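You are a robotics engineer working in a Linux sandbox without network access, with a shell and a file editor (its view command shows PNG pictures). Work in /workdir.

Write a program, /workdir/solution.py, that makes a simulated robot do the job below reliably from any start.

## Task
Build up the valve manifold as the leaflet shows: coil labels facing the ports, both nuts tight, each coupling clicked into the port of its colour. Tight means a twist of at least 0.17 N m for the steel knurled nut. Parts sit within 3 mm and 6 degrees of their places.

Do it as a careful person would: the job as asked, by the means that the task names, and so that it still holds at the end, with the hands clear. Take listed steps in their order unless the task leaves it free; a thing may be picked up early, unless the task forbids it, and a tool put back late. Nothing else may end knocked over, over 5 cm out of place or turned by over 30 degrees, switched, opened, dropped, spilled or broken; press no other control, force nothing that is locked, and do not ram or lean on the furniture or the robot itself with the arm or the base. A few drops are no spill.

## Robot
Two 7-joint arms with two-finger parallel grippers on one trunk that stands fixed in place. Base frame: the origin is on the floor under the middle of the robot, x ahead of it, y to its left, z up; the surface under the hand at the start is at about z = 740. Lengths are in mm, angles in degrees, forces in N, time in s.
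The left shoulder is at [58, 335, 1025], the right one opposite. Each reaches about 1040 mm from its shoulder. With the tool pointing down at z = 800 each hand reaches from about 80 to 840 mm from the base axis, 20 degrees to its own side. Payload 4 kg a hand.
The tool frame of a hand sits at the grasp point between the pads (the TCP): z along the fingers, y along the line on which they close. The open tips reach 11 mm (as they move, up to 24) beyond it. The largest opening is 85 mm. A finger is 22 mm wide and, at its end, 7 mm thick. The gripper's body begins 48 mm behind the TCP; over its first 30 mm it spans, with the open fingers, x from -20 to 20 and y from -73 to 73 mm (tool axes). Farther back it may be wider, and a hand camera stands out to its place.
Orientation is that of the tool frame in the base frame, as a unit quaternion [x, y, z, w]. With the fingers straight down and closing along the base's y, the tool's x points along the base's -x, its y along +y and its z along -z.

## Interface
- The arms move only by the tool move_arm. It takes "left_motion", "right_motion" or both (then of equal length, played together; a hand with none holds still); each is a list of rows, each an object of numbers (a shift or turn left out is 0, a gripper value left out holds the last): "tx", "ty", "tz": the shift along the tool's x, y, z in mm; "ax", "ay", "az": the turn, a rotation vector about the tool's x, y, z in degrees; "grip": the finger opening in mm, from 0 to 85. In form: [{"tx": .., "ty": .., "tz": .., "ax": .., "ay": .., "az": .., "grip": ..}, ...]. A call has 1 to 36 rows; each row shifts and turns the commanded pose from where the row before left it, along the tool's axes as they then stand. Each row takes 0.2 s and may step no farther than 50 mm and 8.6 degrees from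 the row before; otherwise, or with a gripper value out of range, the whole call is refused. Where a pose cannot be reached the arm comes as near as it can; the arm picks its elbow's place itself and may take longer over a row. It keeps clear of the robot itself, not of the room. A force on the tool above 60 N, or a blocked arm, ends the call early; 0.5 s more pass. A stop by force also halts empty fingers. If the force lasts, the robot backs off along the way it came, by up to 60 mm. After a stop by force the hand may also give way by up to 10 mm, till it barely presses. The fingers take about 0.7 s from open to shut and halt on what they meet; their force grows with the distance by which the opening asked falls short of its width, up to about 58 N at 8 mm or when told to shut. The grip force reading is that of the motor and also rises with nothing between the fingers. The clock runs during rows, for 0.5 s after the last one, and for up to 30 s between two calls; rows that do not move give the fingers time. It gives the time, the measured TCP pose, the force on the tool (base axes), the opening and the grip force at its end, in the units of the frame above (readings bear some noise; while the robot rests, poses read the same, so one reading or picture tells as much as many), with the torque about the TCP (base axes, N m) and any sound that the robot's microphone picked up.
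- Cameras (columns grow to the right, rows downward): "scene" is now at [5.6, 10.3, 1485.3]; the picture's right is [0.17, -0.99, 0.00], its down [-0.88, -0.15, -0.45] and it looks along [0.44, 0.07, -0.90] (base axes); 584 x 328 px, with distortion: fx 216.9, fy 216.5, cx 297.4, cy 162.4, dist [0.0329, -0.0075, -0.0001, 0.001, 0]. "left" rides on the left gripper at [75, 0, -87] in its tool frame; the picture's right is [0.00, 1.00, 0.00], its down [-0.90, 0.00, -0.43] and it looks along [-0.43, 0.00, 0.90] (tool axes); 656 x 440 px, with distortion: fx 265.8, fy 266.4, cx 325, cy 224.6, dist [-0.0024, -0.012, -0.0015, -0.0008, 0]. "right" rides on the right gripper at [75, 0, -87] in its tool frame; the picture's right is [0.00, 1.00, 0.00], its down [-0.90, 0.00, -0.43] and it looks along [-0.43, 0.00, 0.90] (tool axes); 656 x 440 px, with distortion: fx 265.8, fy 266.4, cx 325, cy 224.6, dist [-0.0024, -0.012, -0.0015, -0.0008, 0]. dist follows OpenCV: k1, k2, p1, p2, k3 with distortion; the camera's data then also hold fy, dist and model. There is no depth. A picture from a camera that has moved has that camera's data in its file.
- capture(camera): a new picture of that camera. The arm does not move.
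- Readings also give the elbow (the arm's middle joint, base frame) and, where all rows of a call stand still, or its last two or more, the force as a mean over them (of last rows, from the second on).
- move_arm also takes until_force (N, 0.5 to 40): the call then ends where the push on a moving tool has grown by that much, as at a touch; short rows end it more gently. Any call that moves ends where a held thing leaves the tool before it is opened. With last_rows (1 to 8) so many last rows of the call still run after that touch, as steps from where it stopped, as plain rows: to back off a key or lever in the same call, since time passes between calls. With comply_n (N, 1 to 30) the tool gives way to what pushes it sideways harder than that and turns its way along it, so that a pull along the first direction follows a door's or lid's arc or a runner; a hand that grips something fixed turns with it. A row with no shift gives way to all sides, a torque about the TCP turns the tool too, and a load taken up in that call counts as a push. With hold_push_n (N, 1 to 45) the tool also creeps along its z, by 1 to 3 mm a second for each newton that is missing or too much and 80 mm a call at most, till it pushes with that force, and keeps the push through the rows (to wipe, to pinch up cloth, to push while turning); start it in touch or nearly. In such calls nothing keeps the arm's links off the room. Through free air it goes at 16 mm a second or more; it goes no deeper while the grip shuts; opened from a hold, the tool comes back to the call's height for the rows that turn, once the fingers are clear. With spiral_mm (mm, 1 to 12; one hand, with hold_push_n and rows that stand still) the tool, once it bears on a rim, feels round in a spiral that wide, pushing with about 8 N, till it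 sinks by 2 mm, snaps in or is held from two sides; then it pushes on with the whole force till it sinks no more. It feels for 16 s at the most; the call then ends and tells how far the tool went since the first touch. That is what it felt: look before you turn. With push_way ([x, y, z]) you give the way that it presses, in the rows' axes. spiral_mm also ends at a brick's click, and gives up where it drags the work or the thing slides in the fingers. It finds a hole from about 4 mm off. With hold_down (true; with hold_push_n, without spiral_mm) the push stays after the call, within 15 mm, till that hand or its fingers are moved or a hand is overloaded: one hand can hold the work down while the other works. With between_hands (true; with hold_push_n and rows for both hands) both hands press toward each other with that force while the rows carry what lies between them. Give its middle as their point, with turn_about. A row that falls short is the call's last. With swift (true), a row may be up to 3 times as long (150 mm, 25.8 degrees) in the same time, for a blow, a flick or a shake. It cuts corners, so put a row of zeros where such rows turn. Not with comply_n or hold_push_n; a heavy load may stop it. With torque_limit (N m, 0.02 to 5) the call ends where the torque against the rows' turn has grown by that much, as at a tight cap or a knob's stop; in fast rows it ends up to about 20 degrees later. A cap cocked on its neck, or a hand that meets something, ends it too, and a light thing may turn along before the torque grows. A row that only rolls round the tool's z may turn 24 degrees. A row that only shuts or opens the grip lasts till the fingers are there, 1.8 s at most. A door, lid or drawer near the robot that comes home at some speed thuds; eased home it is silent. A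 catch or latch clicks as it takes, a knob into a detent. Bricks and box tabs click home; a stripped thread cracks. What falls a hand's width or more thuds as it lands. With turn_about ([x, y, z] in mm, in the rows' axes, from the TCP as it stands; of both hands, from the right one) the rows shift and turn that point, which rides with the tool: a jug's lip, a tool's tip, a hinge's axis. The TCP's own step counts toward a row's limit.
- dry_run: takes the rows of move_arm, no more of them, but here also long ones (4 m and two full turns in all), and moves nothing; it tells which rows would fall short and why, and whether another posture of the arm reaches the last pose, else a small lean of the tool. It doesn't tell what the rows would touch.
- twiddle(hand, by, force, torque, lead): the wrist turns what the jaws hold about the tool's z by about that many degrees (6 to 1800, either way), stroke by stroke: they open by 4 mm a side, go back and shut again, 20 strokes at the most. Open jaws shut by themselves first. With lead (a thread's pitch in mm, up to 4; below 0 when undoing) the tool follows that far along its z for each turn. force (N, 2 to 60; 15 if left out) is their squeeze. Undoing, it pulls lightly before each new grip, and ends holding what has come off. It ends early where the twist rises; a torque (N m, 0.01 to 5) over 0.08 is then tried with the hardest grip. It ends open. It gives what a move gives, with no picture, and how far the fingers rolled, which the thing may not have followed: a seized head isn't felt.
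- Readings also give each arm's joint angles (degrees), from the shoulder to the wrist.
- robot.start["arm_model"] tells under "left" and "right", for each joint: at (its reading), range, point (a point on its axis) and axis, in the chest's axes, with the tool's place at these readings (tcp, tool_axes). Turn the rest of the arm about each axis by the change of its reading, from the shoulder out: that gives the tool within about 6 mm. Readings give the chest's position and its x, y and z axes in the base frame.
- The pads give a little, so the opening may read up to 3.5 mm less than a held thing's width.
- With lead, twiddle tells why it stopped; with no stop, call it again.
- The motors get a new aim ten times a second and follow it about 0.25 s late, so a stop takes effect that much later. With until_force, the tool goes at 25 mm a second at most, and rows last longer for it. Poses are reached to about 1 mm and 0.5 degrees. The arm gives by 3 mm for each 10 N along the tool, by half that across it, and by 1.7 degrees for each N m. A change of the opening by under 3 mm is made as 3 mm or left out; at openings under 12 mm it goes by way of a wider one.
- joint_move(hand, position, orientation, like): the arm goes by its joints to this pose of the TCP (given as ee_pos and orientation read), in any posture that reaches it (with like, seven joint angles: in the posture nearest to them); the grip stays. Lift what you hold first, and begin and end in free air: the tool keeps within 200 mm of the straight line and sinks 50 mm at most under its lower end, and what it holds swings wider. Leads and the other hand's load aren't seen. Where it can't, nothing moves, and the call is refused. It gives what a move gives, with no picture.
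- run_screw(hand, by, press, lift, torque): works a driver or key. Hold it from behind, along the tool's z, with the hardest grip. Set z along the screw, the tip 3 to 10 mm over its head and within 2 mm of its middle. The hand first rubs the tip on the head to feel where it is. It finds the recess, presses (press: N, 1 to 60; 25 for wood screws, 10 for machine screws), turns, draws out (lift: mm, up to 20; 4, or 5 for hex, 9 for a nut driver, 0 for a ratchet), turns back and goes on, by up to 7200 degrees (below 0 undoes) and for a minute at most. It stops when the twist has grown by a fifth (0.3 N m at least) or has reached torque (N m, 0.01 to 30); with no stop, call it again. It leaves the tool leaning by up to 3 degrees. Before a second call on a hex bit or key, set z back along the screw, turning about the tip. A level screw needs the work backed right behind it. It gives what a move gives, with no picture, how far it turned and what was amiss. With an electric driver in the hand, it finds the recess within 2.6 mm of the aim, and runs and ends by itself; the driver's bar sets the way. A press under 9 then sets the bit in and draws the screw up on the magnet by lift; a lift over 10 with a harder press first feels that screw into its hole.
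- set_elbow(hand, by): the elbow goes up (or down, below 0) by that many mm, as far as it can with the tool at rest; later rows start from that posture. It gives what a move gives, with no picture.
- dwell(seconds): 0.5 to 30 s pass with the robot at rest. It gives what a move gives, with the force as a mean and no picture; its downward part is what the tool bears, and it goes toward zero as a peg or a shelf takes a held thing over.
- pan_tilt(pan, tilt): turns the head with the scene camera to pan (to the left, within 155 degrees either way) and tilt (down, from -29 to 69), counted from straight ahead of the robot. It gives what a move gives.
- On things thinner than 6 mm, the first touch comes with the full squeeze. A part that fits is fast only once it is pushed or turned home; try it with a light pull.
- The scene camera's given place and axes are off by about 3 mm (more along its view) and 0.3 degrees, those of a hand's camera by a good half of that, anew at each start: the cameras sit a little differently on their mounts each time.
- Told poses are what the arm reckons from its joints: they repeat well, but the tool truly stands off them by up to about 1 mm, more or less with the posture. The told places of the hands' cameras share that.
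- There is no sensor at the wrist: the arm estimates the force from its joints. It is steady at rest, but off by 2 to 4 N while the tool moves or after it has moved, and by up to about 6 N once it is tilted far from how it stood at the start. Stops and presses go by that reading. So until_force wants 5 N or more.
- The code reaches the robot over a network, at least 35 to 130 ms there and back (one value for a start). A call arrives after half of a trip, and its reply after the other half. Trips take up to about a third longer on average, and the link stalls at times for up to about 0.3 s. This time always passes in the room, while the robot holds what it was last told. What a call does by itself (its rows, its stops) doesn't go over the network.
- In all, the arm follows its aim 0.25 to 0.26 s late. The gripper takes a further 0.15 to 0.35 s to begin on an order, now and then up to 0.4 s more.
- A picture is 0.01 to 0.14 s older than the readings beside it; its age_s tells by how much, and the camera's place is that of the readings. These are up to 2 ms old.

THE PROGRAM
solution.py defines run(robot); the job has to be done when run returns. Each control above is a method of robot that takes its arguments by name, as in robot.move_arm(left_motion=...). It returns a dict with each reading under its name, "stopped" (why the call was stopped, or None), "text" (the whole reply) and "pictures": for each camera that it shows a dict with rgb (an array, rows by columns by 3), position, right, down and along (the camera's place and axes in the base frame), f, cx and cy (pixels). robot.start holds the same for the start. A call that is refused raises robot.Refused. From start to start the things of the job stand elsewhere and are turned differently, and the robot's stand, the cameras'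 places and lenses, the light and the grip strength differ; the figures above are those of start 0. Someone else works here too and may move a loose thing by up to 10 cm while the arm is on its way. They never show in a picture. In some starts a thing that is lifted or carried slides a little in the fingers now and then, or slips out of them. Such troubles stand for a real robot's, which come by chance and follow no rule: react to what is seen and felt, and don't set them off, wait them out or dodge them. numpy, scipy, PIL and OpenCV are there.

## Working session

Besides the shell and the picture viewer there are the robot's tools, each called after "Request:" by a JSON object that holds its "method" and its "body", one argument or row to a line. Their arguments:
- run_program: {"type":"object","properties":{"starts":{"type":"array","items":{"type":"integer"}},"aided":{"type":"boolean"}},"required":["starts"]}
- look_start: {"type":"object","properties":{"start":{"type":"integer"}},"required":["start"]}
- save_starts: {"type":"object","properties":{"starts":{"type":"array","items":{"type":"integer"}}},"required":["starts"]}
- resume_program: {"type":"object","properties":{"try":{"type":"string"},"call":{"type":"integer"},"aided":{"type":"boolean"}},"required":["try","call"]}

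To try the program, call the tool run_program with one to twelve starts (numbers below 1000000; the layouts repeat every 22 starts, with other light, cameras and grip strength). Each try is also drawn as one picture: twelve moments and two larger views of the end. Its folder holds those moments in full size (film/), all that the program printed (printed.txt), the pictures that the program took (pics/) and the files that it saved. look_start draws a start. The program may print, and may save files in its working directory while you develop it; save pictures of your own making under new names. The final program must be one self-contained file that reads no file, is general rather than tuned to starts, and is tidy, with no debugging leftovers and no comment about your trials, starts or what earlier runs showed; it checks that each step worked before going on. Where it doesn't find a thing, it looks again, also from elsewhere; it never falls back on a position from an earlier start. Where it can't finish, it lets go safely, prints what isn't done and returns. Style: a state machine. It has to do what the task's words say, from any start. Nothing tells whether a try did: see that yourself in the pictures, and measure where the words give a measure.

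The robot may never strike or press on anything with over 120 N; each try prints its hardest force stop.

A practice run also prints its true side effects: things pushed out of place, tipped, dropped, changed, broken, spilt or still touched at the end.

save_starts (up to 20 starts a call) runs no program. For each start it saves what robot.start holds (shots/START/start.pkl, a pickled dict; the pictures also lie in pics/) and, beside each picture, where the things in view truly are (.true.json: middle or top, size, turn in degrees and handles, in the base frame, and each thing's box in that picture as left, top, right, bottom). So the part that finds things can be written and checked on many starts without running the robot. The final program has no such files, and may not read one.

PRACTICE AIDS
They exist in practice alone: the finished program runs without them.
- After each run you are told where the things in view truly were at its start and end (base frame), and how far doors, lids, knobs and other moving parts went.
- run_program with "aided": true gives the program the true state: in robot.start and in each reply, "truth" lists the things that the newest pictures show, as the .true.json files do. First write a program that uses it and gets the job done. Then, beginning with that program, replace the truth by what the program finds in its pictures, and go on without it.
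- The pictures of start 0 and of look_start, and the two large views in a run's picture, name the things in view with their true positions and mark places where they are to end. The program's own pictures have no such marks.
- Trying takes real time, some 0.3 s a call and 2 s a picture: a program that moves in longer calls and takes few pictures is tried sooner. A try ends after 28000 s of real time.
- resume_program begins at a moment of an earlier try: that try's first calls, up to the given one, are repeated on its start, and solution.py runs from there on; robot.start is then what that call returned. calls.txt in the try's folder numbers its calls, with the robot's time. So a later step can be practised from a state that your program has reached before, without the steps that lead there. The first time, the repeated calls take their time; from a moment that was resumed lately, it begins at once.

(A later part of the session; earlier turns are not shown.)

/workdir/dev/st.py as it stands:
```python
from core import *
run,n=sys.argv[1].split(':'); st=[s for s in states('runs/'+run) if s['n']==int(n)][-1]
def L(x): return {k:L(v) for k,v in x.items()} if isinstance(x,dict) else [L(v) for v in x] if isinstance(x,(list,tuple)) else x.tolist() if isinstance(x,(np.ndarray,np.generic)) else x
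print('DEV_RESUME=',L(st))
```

View /workdir/runs/047_start607/film.png

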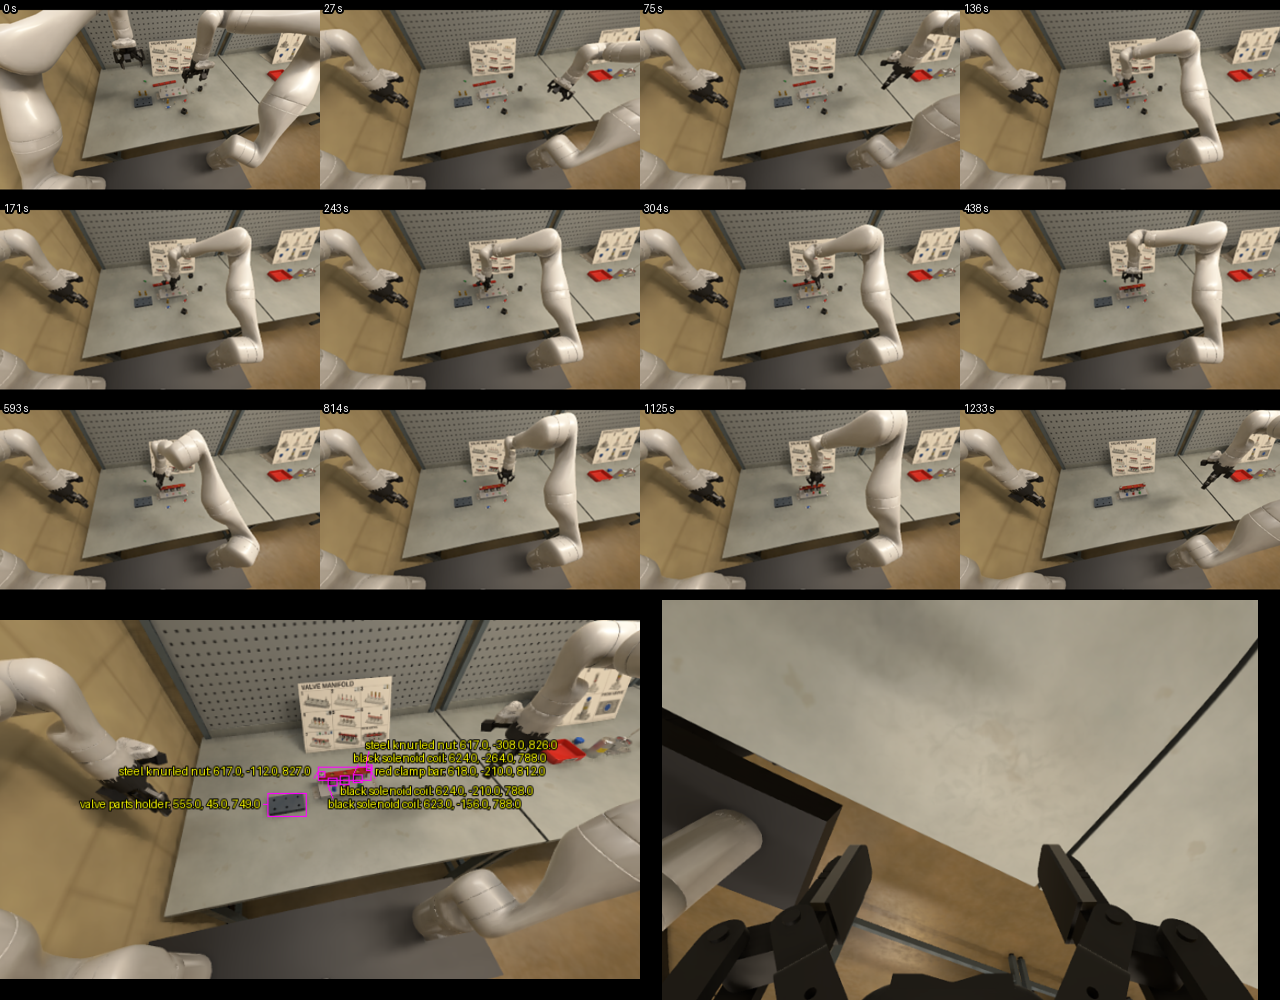

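View /workdir/runs/047_start607/pics/549_right.png

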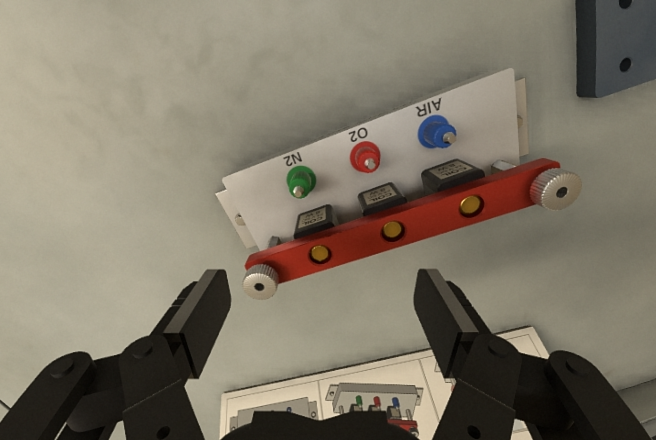

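Request:
{"method": "run_program", "body": {
  "starts": [611,612,613,614,615,616,617,618,619,620,621]
}}

```text
start 611: the program ran to its end; ended at 1264 s after 522 calls; force stops 0; side effects: none; picture: runs/048_start611/film.png
truly, at the start (base frame, mm): valve plunger middle [666.0, 28.0, 758.0], turned -59.0 degrees; brass core tube middle [654.0, 101.0, 765.0], turned 3.0 degrees; black solenoid coil middle [458.0, -127.0, 758.0], turned 12.0 degrees; valve plunger middle [500.0, 140.0, 758.0], turned -87.0 degrees; brass core tube middle [488.0, -251.0, 765.0], turned 145.0 degrees; black solenoid coil middle [617.0, -519.0, 758.0], turned 2.0 degrees; valve plunger middle [411.0, -144.0, 758.0], turned 165.0 degrees; brass core tube middle [777.0, 14.0, 765.0], turned 178.0 degrees; black solenoid coil middle [731.0, -420.0, 758.0], turned 24.0 degrees; red clamp bar middle [464.0, -431.0, 746.0], turned -152.0 degrees; blue outlet coupling middle [689.0, -42.0, 748.0], turned 29.0 degrees; red outlet coupling middle [432.0, -51.0, 748.0], turned -157.0 degrees; green outlet coupling middle [640.0, 166.0, 748.0], turned -68.0 degrees; steel knurled nut middle [705.0, -241.0, 748.0], turned -2.0 degrees; steel knurled nut middle [734.0, -305.0, 748.0], turned 90.0 degrees; valve parts holder middle [555.0, 45.0, 749.0], turned -90.0 degrees
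truly, at the end (base frame, mm): black solenoid coil middle [624.0, -156.0, 788.0], turned -90.0 degrees; brass core tube middle [617.0, -156.0, 790.0], turned 129.0 degrees; black solenoid coil middle [624.0, -210.0, 788.0], turned -90.0 degrees; black solenoid coil middle [624.0, -264.0, 788.0], turned -90.0 degrees; red clamp bar middle [617.0, -210.0, 812.0], turned -90.0 degrees; blue outlet coupling middle [574.0, -156.0, 781.0], turned -44.0 degrees; red outlet coupling middle [574.0, -210.0, 781.0], turned 180.0 degrees; green outlet coupling middle [572.0, -264.0, 781.0], turned -180.0 degrees; steel knurled nut middle [617.0, -308.0, 826.0], turned -37.0 degrees; steel knurled nut middle [617.0, -112.0, 827.0], turned 103.0 degrees; valve parts holder middle [555.0, 45.0, 749.0], turned -90.0 degrees
The manifold is built up.

start 612: the program ran to its end; ended at 1695 s after 770 calls; force stops 0; side effects: none; picture: runs/048_start612/film.png
truly, at the start (base frame, mm): valve plunger middle [411.0, -86.0, 758.0], turned 17.0 degrees; brass core tube middle [389.0, 33.0, 765.0], turned 129.0 degrees; black solenoid coil middle [500.0, -49.0, 758.0], turned 157.0 degrees; valve plunger middle [707.0, -175.0, 758.0], turned -59.0 degrees; brass core tube middle [547.0, -110.0, 765.0], turned -5.0 degrees; black solenoid coil middle [546.0, -370.0, 758.0], turned 86.0 degrees; valve plunger middle [702.0, 68.0, 745.0], turned 101.0 degrees; brass core tube middle [635.0, -343.0, 765.0], turned -133.0 degrees; black solenoid coil middle [791.0, -430.0, 758.0], turned 25.0 degrees; red clamp bar middle [749.0, -107.0, 746.0], turned 89.0 degrees; blue outlet coupling middle [610.0, 242.0, 748.0], turned -126.0 degrees; red outlet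 coupling middle [573.0, -166.0, 748.0], turned 33.0 degrees; green outlet coupling middle [732.0, 98.0, 748.0], turned 104.0 degrees; steel knurled nut middle [735.0, -365.0, 748.0], turned -78.0 degrees; steel knurled nut middle [807.0, -344.0, 748.0], turned 43.0 degrees; valve parts holder middle [624.0, 107.0, 749.0], turned -71.0 degrees
truly, at the end (base frame, mm): brass core tube middle [667.0, -160.0, 790.0], turned 69.0 degrees; black solenoid coil middle [674.0, -106.0, 788.0], turned -90.0 degrees; brass core tube middle [667.0, -214.0, 790.0], turned 55.0 degrees; black solenoid coil middle [673.0, -161.0, 788.0], turned -91.0 degrees; brass core tube middle [667.0, -106.0, 790.0], turned -164.0 degrees; black solenoid coil middle [674.0, -214.0, 788.0], turned -90.0 degrees; red clamp bar middle [668.0, -160.0, 812.0], turned 90.0 degrees; blue outlet coupling middle [623.0, -106.0, 781.0], turned -179.0 degrees; red outlet coupling middle [623.0, -160.0, 781.0], turned 180.0 degrees; green outlet coupling middle [623.0, -214.0, 781.0], turned -100.0 degrees; steel knurled nut middle [667.0, -62.0, 826.0], turned -50.0 degrees; steel knurled nut middle [667.0, -258.0, 826.0], turned 68.0 degrees; valve parts holder middle [624.0, 107.0, 749.0], turned -71.0 degrees
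Hitch: the right hand was stopped: stopped in row 4 (right hand): the held thing left the tool; the commanded pose is now the measured one
Hitch: the plunger is not where it was
Hitch: the right hand was stopped: stopped in row 6 (right hand): the held thing left the tool; the commanded pose is now the measured one
Hitch: the left hand was stopped: stopped in row 16 (left hand): the held thing left the tool; the commanded pose is now the measured one
The manifold is built up.

start 613: the program ran to its end; ended at 1370 s after 593 calls; force stops 1, the hardest at 61 N; side effects: none; picture: runs/048_start613/film.png
truly, at the start (base frame, mm): valve plunger middle [438.0, 1.0, 758.0], turned 154.0 degrees; brass core tube middle [341.0, -137.0, 765.0], turned 163.0 degrees; black solenoid coil middle [698.0, -403.0, 758.0], turned 96.0 degrees; valve plunger middle [514.0, 204.0, 758.0], turned 74.0 degrees; brass core tube middle [709.0, 111.0, 765.0], turned -43.0 degrees; black solenoid coil middle [645.0, -604.0, 758.0], turned -137.0 degrees; valve plunger middle [551.0, 144.0, 758.0], turned -7.0 degrees; brass core tube middle [535.0, -199.0, 765.0], turned -44.0 degrees; black solenoid coil middle [502.0, -396.0, 758.0], turned -82.0 degrees; red clamp bar middle [734.0, -225.0, 746.0], turned -95.0 degrees; blue outlet coupling middle [430.0, -209.0, 748.0], turned 143.0 degrees; red outlet coupling middle [481.0, -305.0, 748.0], turned -177.0 degrees; green outlet coupling middle [661.0, -82.0, 748.0], turned -175.0 degrees; steel knurled nut middle [384.0, -447.0, 748.0], turned 66.0 degrees; steel knurled nut middle [592.0, -430.0, 748.0], turned -62.0 degrees; valve parts holder middle [555.0, 45.0, 749.0], turned -90.0 degrees
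truly, at the end (base frame, mm): black solenoid coil middle [623.0, -264.0, 788.0], turned -90.0 degrees; black solenoid coil middle [624.0, -156.0, 788.0], turned -89.0 degrees; black solenoid coil middle [624.0, -211.0, 788.0], turned -90.0 degrees; red clamp bar middle [618.0, -210.0, 812.0], turned -90.0 degrees; blue outlet coupling middle [573.0, -156.0, 781.0], turned -179.0 degrees; red outlet coupling middle [573.0, -210.0, 781.0], turned 35.0 degrees; green outlet coupling middle [573.0, -264.0, 781.0], turned -168.0 degrees; steel knurled nut middle [617.0, -308.0, 826.0], turned -34.0 degrees; steel knurled nut middle [617.0, -112.0, 827.0], turned 38.0 degrees; valve parts holder middle [555.0, 45.0, 749.0], turned -90.0 degrees
The manifold is built up.

start 614: the program ran to its end; ended at 1650 s after 719 calls; force stops 0; side effects: none; picture: runs/048_start614/film.png
truly, at the start (base frame, mm): valve plunger middle [714.0, 67.0, 758.0], turned 116.0 degrees; brass core tube middle [487.0, -46.0, 765.0], turned 0.0 degrees; black solenoid coil middle [826.0, -252.0, 758.0], turned 27.0 degrees; valve plunger middle [462.0, 2.0, 758.0], turned 128.0 degrees; brass core tube middle [796.0, -116.0, 765.0], turned -80.0 degrees; black solenoid coil middle [424.0, -360.0, 758.0], turned -147.0 degrees; valve plunger middle [656.0, 215.0, 758.0], turned -80.0 degrees; brass core tube middle [587.0, -213.0, 765.0], turned 97.0 degrees; black solenoid coil middle [591.0, -356.0, 758.0], turned -51.0 degrees; red clamp bar middle [732.0, -231.0, 746.0], turned 82.0 degrees; blue outlet coupling middle [790.0, 89.0, 748.0], turned -144.0 degrees; red outlet coupling middle [812.0, -184.0, 748.0], turned -37.0 degrees; green outlet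 coupling middle [450.0, 83.0, 748.0], turned 31.0 degrees; steel knurled nut middle [524.0, -224.0, 748.0], turned -177.0 degrees; steel knurled nut middle [595.0, -567.0, 748.0], turned 64.0 degrees; valve parts holder middle [605.0, 95.0, 749.0], turned -90.0 degrees
truly, at the end (base frame, mm): brass core tube middle [668.0, -106.0, 790.0], turned -60.0 degrees; black solenoid coil middle [673.0, -214.0, 788.0], turned -90.0 degrees; brass core tube middle [667.0, -160.0, 790.0], turned -65.0 degrees; black solenoid coil middle [673.0, -160.0, 788.0], turned -90.0 degrees; black solenoid coil middle [675.0, -106.0, 788.0], turned -90.0 degrees; red clamp bar middle [667.0, -161.0, 812.0], turned 90.0 degrees; blue outlet coupling middle [624.0, -106.0, 781.0], turned -32.0 degrees; red outlet coupling middle [623.0, -160.0, 781.0], turned -180.0 degrees; green outlet coupling middle [623.0, -214.0, 781.0], turned 168.0 degrees; steel knurled nut middle [667.0, -258.0, 826.0], turned -170.0 degrees; steel knurled nut middle [667.0, -62.0, 827.0], turned 113.0 degrees; valve parts holder middle [605.0, 95.0, 749.0], turned -90.0 degrees
Hitch: the right hand was stopped: stopped in row 4 (right hand): the held thing left the tool; the commanded pose is now the measured one
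Hitch: the left hand was stopped: stopped in row 16 (left hand): the held thing left the tool; the commanded pose is now the measured one
Hitch: the left hand was stopped: stopped in row 10 (left hand): the held thing left the tool; the commanded pose is now the measured one
The manifold is built up.

start 615: the program ran to its end; ended at 1518 s after 660 calls; force stops 0; side effects: none; picture: runs/048_start615/film.png
truly, at the start (base frame, mm): valve plunger middle [623.0, -278.0, 758.0], turned -87.0 degrees; brass core tube middle [731.0, 120.0, 765.0], turned 153.0 degrees; black solenoid coil middle [531.0, -50.0, 758.0], turned 161.0 degrees; valve plunger middle [551.0, 11.0, 758.0], turned 120.0 degrees; brass core tube middle [454.0, 58.0, 765.0], turned 143.0 degrees; black solenoid coil middle [549.0, -262.0, 758.0], turned 100.0 degrees; valve plunger middle [661.0, 166.0, 758.0], turned 55.0 degrees; brass core tube middle [536.0, -133.0, 765.0], turned -5.0 degrees; black solenoid coil middle [744.0, -546.0, 758.0], turned -171.0 degrees; red clamp bar middle [825.0, -240.0, 746.0], turned -99.0 degrees; blue outlet coupling middle [735.0, -53.0, 748.0], turned 113.0 degrees; red outlet coupling middle [602.0, -112.0, 748.0], turned -119.0 degrees; green outlet coupling middle [791.0, -11.0, 748.0], turned -41.0 degrees; steel knurled nut middle [614.0, -512.0, 748.0], turned 6.0 degrees; steel knurled nut middle [763.0, -226.0, 748.0], turned 120.0 degrees; valve parts holder middle [655.0, 45.0, 749.0], turned -90.0 degrees
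truly, at the end (base frame, mm): brass core tube middle [717.0, -264.0, 790.0], turned 4.0 degrees; black solenoid coil middle [724.0, -210.0, 788.0], turned -90.0 degrees; brass core tube middle [717.0, -210.0, 790.0], turned 114.0 degrees; black solenoid coil middle [723.0, -265.0, 788.0], turned -90.0 degrees; brass core tube middle [717.0, -156.0, 790.0], turned -51.0 degrees; black solenoid coil middle [724.0, -156.0, 788.0], turned -90.0 degrees; red clamp bar middle [717.0, -211.0, 812.0], turned -90.0 degrees; blue outlet coupling middle [674.0, -156.0, 781.0], turned -169.0 degrees; red outlet coupling middle [673.0, -210.0, 781.0], turned 170.0 degrees; green outlet coupling middle [673.0, -264.0, 781.0], turned 180.0 degrees; steel knurled nut middle [717.0, -112.0, 827.0], turned 118.0 degrees; steel knurled nut middle [717.0, -308.0, 826.0], turned 46.0 degrees
Hitch: the left hand was stopped: stopped in row 5 (left hand): the held thing left the tool; the commanded pose is now the measured one
The manifold is built up.

start 616: the program ran to its end; ended at 1250 s after 534 calls; force stops 0; side effects: none; picture: runs/048_start616/film.png
truly, at the start (base frame, mm): valve plunger middle [488.0, -152.0, 758.0], turned 24.0 degrees; brass core tube middle [417.0, 117.0, 765.0], turned 82.0 degrees; black solenoid coil middle [652.0, -322.0, 758.0], turned -7.0 degrees; valve plunger middle [625.0, 49.0, 758.0], turned 47.0 degrees; brass core tube middle [427.0, 0.0, 765.0], turned 38.0 degrees; black solenoid coil middle [458.0, -354.0, 758.0], turned 10.0 degrees; valve plunger middle [519.0, -90.0, 758.0], turned -125.0 degrees; brass core tube middle [472.0, 32.0, 765.0], turned 2.0 degrees; black solenoid coil middle [421.0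, -99.0, 758.0], turned 101.0 degrees; red clamp bar middle [736.0, -33.0, 746.0], turned -91.0 degrees; blue outlet coupling middle [675.0, 199.0, 748.0], turned 142.0 degrees; red outlet coupling middle [624.0, 133.0, 748.0], turned -93.0 degrees; green outlet coupling middle [464.0, 305.0, 748.0], turned -61.0 degrees; steel knurled nut middle [479.0, -28.0, 748.0], turned 47.0 degrees; steel knurled nut middle [630.0, -475.0, 748.0], turned 13.0 degrees; valve parts holder middle [555.0, 145.0, 749.0], turned -90.0 degrees
truly, at the end (base frame, mm): brass core tube middle [617.0, -164.0, 790.0], turned 36.0 degrees; black solenoid coil middle [623.0, -110.0, 788.0], turned -91.0 degrees; brass core tube middle [617.0, -110.0, 790.0], turned 9.0 degrees; black solenoid coil middle [624.0, -164.0, 788.0], turned -90.0 degrees; brass core tube middle [617.0, -56.0, 790.0], turned -58.0 degrees; black solenoid coil middle [623.0, -56.0, 788.0], turned -90.0 degrees; red clamp bar middle [618.0, -110.0, 812.0], turned -90.0 degrees; blue outlet coupling middle [573.0, -56.0, 781.0], turned 169.0 degrees; red outlet coupling middle [573.0, -110.0, 781.0], turned 180.0 degrees; green outlet coupling middle [573.0, -164.0, 781.0], turned -180.0 degrees; steel knurled nut middle [617.0, -12.0, 826.0], turned 36.0 degrees; steel knurled nut middle [617.0, -208.0, 826.0], turned 13.0 degrees; valve parts holder middle [555.0, 145.0, 749.0], turned -90.0 degrees
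The manifold is built up.

start 617: the program ran to its end; ended at 1463 s after 561 calls; force stops 0; side effects: none; picture: runs/048_start617/film.png
truly, at the start (base frame, mm): valve plunger middle [739.0, 188.0, 758.0], turned -39.0 degrees; brass core tube middle [678.0, 122.0, 765.0], turned 19.0 degrees; black solenoid coil middle [681.0, -342.0, 758.0], turned 12.0 degrees; valve plunger middle [627.0, 181.0, 758.0], turned 164.0 degrees; brass core tube middle [439.0, -85.0, 765.0], turned -50.0 degrees; black solenoid coil middle [754.0, -127.0, 758.0], turned 137.0 degrees; valve plunger middle [456.0, -140.0, 758.0], turned -70.0 degrees; brass core tube middle [500.0, -137.0, 765.0], turned 81.0 degrees; black solenoid coil middle [583.0, -298.0, 758.0], turned 32.0 degrees; red clamp bar middle [672.0, -18.0, 746.0], turned 82.0 degrees; blue outlet coupling middle [373.0, 105.0, 748.0], turned -112.0 degrees; red outlet coupling middle [454.0, -212.0, 748.0], turned 5.0 degrees; green outlet coupling middle [531.0, -16.0, 748.0], turned -115.0 degrees; steel knurled nut middle [755.0, 29.0, 748.0], turned 171.0 degrees; steel knurled nut middle [646.0, -455.0, 748.0], turned 73.0 degrees; valve parts holder middle [555.0, 145.0, 749.0], turned -90.0 degrees
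truly, at the end (base frame, mm): brass core tube middle [618.0, -56.0, 790.0], turned -11.0 degrees; black solenoid coil middle [624.0, -56.0, 788.0], turned -90.0 degrees; brass core tube middle [617.0, -164.0, 790.0], turned -64.0 degrees; black solenoid coil middle [624.0, -164.0, 788.0], turned -90.0 degrees; brass core tube middle [617.0, -110.0, 790.0], turned 63.0 degrees; black solenoid coil middle [623.0, -110.0, 788.0], turned -89.0 degrees; red clamp bar middle [618.0, -110.0, 812.0], turned 90.0 degrees; blue outlet coupling middle [573.0, -56.0, 781.0], turned -179.0 degrees; red outlet coupling middle [572.0, -110.0, 781.0], turned 180.0 degrees; green outlet coupling middle [573.0, -164.0, 781.0], turned 16.0 degrees; steel knurled nut middle [617.0, -208.0, 827.0], turned 137.0 degrees; steel knurled nut middle [617.0, -12.0, 826.0], turned 89.0 degrees; valve parts holder middle [555.0, 145.0, 749.0], turned -90.0 degrees
Hitch: the right hand was stopped: stopped in row 5 (right hand): the held thing left the tool; the commanded pose is now the measured one
The manifold is built up.

start 618: the program ran to its end; ended at 1586 s after 694 calls; force stops 0; side effects: none; picture: runs/048_start618/film.png
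truly, at the start (base frame, mm): valve plunger middle [792.0, -33.0, 758.0], turned -159.0 degrees; brass core tube middle [757.0, -125.0, 765.0], turned 73.0 degrees; black solenoid coil middle [602.0, -415.0, 758.0], turned -43.0 degrees; valve plunger middle [550.0, 169.0, 758.0], turned 108.0 degrees; brass core tube middle [630.0, 78.0, 765.0], turned -169.0 degrees; black solenoid coil middle [743.0, -458.0, 758.0], turned -71.0 degrees; valve plunger middle [464.0, -72.0, 758.0], turned 137.0 degrees; brass core tube middle [820.0, 108.0, 765.0], turned -74.0 degrees; black solenoid coil middle [754.0, -324.0, 758.0], turned 57.0 degrees; red clamp bar middle [438.0, -212.0, 746.0], turned 128.0 degrees; blue outlet coupling middle [604.0, -36.0, 748.0], turned -98.0 degrees; red outlet coupling middle [668.0, -218.0, 748.0], turned -40.0 degrees; green outlet coupling middle [698.0, -45.0, 748.0], turned 54.0 degrees; steel knurled nut middle [340.0, -419.0, 748.0], turned 57.0 degrees; steel knurled nut middle [757.0, -173.0, 748.0], turned -52.0 degrees; valve parts holder middle [555.0, 45.0, 749.0], turned -90.0 degrees
truly, at the end (base frame, mm): black solenoid coil middle [624.0, -156.0, 788.0], turned -90.0 degrees; black solenoid coil middle [624.0, -210.0, 788.0], turned -90.0 degrees; black solenoid coil middle [624.0, -264.0, 788.0], turned -90.0 degrees; red clamp bar middle [618.0, -210.0, 812.0], turned 90.0 degrees; blue outlet coupling middle [573.0, -156.0, 781.0], turned 78.0 degrees; red outlet coupling middle [573.0, -210.0, 781.0], turned -33.0 degrees; green outlet coupling middle [573.0, -263.0, 781.0], turned 11.0 degrees; steel knurled nut middle [617.0, -112.0, 827.0], turned 132.0 degrees; steel knurled nut middle [617.0, -308.0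, 826.0], turned -170.0 degrees; valve parts holder middle [555.0, 45.0, 749.0], turned -90.0 degrees
Hitch: the green coupling is not where it was
The manifold is built up.

start 619: the program ran to its end; ended at 1433 s after 614 calls; force stops 0; side effects: none; picture: runs/048_start619/film.png
truly, at the start (base frame, mm): valve plunger middle [390.0, 43.0, 758.0], turned 82.0 degrees; brass core tube middle [774.0, -102.0, 765.0], turned 8.0 degrees; black solenoid coil middle [453.0, -142.0, 758.0], turned -19.0 degrees; valve plunger middle [605.0, 247.0, 763.0], turned 125.0 degrees; brass core tube middle [485.0, 27.0, 765.0], turned 54.0 degrees; black solenoid coil middle [707.0, -404.0, 758.0], turned -169.0 degrees; valve plunger middle [541.0, 66.0, 758.0], turned 47.0 degrees; brass core tube middle [528.0, -50.0, 765.0], turned 111.0 degrees; black solenoid coil middle [495.0, -431.0, 758.0], turned -158.0 degrees; red clamp bar middle [695.0, -30.0, 746.0], turned 101.0 degrees; blue outlet coupling middle [459.0, 166.0, 748.0], turned 27.0 degrees; red outlet coupling middle [616.0, 107.0, 748.0], turned 86.0 degrees; green outlet coupling middle [484.0, 284.0, 748.0], turned 119.0 degrees; steel knurled nut middle [555.0, -410.0, 748.0], turned 170.0 degrees; steel knurled nut middle [686.0, -237.0, 748.0], turned 40.0 degrees; valve parts holder middle [612.0, 195.0, 749.0], turned -108.0 degrees
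truly, at the end (base frame, mm): brass core tube middle [617.0, -164.0, 790.0], turned -64.0 degrees; black solenoid coil middle [623.0, -164.0, 788.0], turned -90.0 degrees; brass core tube middle [618.0, -56.0, 790.0], turned -22.0 degrees; black solenoid coil middle [624.0, -56.0, 788.0], turned -90.0 degrees; brass core tube middle [617.0, -110.0, 790.0], turned 110.0 degrees; black solenoid coil middle [624.0, -109.0, 788.0], turned -90.0 degrees; red clamp bar middle [618.0, -111.0, 812.0], turned 90.0 degrees; blue outlet coupling middle [573.0, -56.0, 781.0], turned -179.0 degrees; red outlet coupling middle [574.0, -110.0, 781.0], turned 11.0 degrees; green outlet coupling middle [573.0, -164.0, 781.0], turned -173.0 degrees; steel knurled nut middle [617.0, -208.0, 826.0], turned 115.0 degrees; steel knurled nut middle [617.0, -12.0, 827.0], turned 82.0 degrees; valve parts holder middle [612.0, 195.0, 749.0], turned -108.0 degrees
Hitch: the left hand was stopped: stopped (left hand): the arm was blocked; the commanded pose is now the measured one
Hitch: the left hand was stopped: stopped (left hand): the arm was blocked; the commanded pose is now the measured one
Hitch: the left hand was stopped: stopped (left hand): the arm was blocked; the commanded pose is now the measured one
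The manifold is built up.

start 620: the program ran to its end; ended at 1328 s after 577 calls; force stops 0; side effects: none; picture: runs/048_start620/film.png
truly, at the start (base frame, mm): valve plunger middle [399.0, 75.0, 758.0], turned -153.0 degrees; brass core tube middle [664.0, -59.0, 765.0], turned 48.0 degrees; black solenoid coil middle [657.0, -387.0, 758.0], turned 118.0 degrees; valve plunger middle [676.0, -264.0, 758.0], turned -19.0 degrees; brass core tube middle [473.0, -162.0, 765.0], turned 158.0 degrees; black solenoid coil middle [777.0, -440.0, 758.0], turned -15.0 degrees; valve plunger middle [525.0, 160.0, 758.0], turned 131.0 degrees; brass core tube middle [623.0, 199.0, 765.0], turned -32.0 degrees; black solenoid coil middle [413.0, -288.0, 758.0], turned 13.0 degrees; red clamp bar middle [710.0, -230.0, 746.0], turned -90.0 degrees; blue outlet coupling middle [479.0, -277.0, 748.0], turned -62.0 degrees; red outlet coupling middle [519.0, -137.0, 748.0], turned 69.0 degrees; green outlet coupling middle [419.0, -101.0, 748.0], turned -180.0 degrees; steel knurled nut middle [655.0, -508.0, 748.0], turned 158.0 degrees; steel knurled nut middle [724.0, -370.0, 748.0], turned 79.0 degrees; valve parts holder middle [555.0, 45.0, 749.0], turned -90.0 degrees
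truly, at the end (base frame, mm): black solenoid coil middle [624.0, -156.0, 788.0], turned -90.0 degrees; black solenoid coil middle [624.0, -265.0, 788.0], turned -90.0 degrees; black solenoid coil middle [624.0, -210.0, 788.0], turned -91.0 degrees; red clamp bar middle [617.0, -210.0, 812.0], turned -90.0 degrees; blue outlet coupling middle [573.0, -156.0, 781.0], turned -180.0 degrees; red outlet coupling middle [573.0, -210.0, 781.0], turned 101.0 degrees; green outlet coupling middle [573.0, -264.0, 781.0], turned 163.0 degrees; steel knurled nut middle [617.0, -112.0, 826.0], turned -178.0 degrees; steel knurled nut middle [617.0, -308.0, 826.0], turned 67.0 degrees; valve parts holder middle [555.0, 45.0, 749.0], turned -90.0 degrees
Hitch: joint_move was refused: it found no way there; nothing moved
The manifold is built up.

start 621: the program ran to its end; ended at 1365 s after 584 calls; force stops 0; side effects: none; picture: runs/048_start621/film.png
truly, at the start (base frame, mm): valve plunger middle [726.0, 112.0, 758.0], turned -44.0 degrees; brass core tube middle [539.0, -117.0, 765.0], turned -99.0 degrees; black solenoid coil middle [666.0, -313.0, 758.0], turned -56.0 degrees; valve plunger middle [496.0, -55.0, 758.0], turned 10.0 degrees; brass core tube middle [547.0, -52.0, 765.0], turned 98.0 degrees; black solenoid coil middle [623.0, -441.0, 758.0], turned 81.0 degrees; valve plunger middle [678.0, 322.0, 758.0], turned 124.0 degrees; brass core tube middle [463.0, 113.0, 765.0], turned 119.0 degrees; black solenoid coil middle [462.0, -187.0, 758.0], turned -84.0 degrees; red clamp bar middle [775.0, -166.0, 746.0], turned 90.0 degrees; blue outlet coupling middle [456.0, 39.0, 748.0], turned -165.0 degrees; red outlet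 coupling middle [810.0, 251.0, 748.0], turned -82.0 degrees; green outlet coupling middle [543.0, 23.0, 748.0], turned 30.0 degrees; steel knurled nut middle [796.0, -329.0, 748.0], turned 174.0 degrees; steel knurled nut middle [575.0, -277.0, 748.0], turned -17.0 degrees; valve parts holder middle [605.0, 145.0, 749.0], turned -90.0 degrees
truly, at the end (base frame, mm): black solenoid coil middle [674.0, -56.0, 788.0], turned -90.0 degrees; black solenoid coil middle [673.0, -110.0, 788.0], turned -90.0 degrees; black solenoid coil middle [674.0, -164.0, 788.0], turned -90.0 degrees; red clamp bar middle [668.0, -110.0, 812.0], turned 90.0 degrees; blue outlet coupling middle [623.0, -56.0, 781.0], turned -177.0 degrees; red outlet coupling middle [623.0, -110.0, 781.0], turned -169.0 degrees; green outlet coupling middle [623.0, -164.0, 781.0], turned -180.0 degrees; steel knurled nut middle [667.0, -208.0, 826.0], turned 142.0 degrees; steel knurled nut middle [667.0, -12.0, 827.0], turned 51.0 degrees; valve parts holder middle [605.0, 145.0, 749.0], turned -90.0 degrees
Hitch: the coil is not where it was
The manifold is built up.
```

```bash
cd /workdir; grep -n -i -E "stop|block|force" runs/048_start619/calls.txt | head; grep -n -i -E "stop|block|force" runs/048_start613/calls.txt | head; ls runs/048_start619; cat dev/lp.py; cat dev/mk.sh
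```

```text
calls.txt
film
film.png
pics
printed.txt
solution.py
# list pictures of a try between two calls, with the tool position; optionally montage some: lp.py RUN a b [n1,n2,..]
import sys,glob,json,os,numpy as np
from PIL import Image,ImageDraw
run,a,b=sys.argv[1],int(sys.argv[2]),int(sys.argv[3])
fs=sorted(glob.glob(f'runs/{run}/pics/*.json'),key=lambda f:int(os.path.basename(f).split('_')[0]))
fs=[f for f in fs if a<=int(os.path.basename(f).split('_')[0])<=b and 'true' not in f and 'scene' not in f]
if len(sys.argv)<5:
    o=[]
    for f in fs:
        j=json.load(open(f)); p,d,al=(np.array(j[k]) for k in('position','down','along'))
        x=-0.9*d-0.43*al; z=-0.43*d+0.9*al; t=p-75*x+87*z
        o.append(f"{os.path.basename(f)[:-5].replace('_right','r').replace('_left','l')}({t[0]:.0f},{t[1]:.0f},{t[2]:.0f})")
    print(*o)
else:
    ns=[int(n) for n in sys.argv[4].split(',')]; fs=[f for f in fs if int(os.path.basename(f).split('_')[0]) in ns]
    W,H=436,330; cols=3; im=Image.new('RGB',(W*cols,H*((len(fs)+cols-1)//cols)))
    for i,f in enumerate(fs):
        p=Image.open(f[:-5]+'.png').crop((328-145,110,328+145,330)).resize((W,H),Image.LANCZOS); ImageDraw.Draw(p).text((3,3),os.path.basename(f)[:-5],fill=(255,255,0)); im.paste(p,(W*(i%cols),H*(i//cols)))
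    im.save('view/lp.png')
# usage: mk.sh [stop kind] [skip nuts] [drop chance] [run:call to resume from]
cd /workdir; (cat src/*.py dev/logger.py; echo "DEV_STOP='$1'; DEV_SKIP_NUTS=${2:-0}; DEV_DROP=${3:-0}"; if [ -n "$4" ]; then python3 dev/st.py $4; else echo DEV_RESUME=None; fi; cat dev/x4.py) > solution.py; python3 -c "import solution"
```

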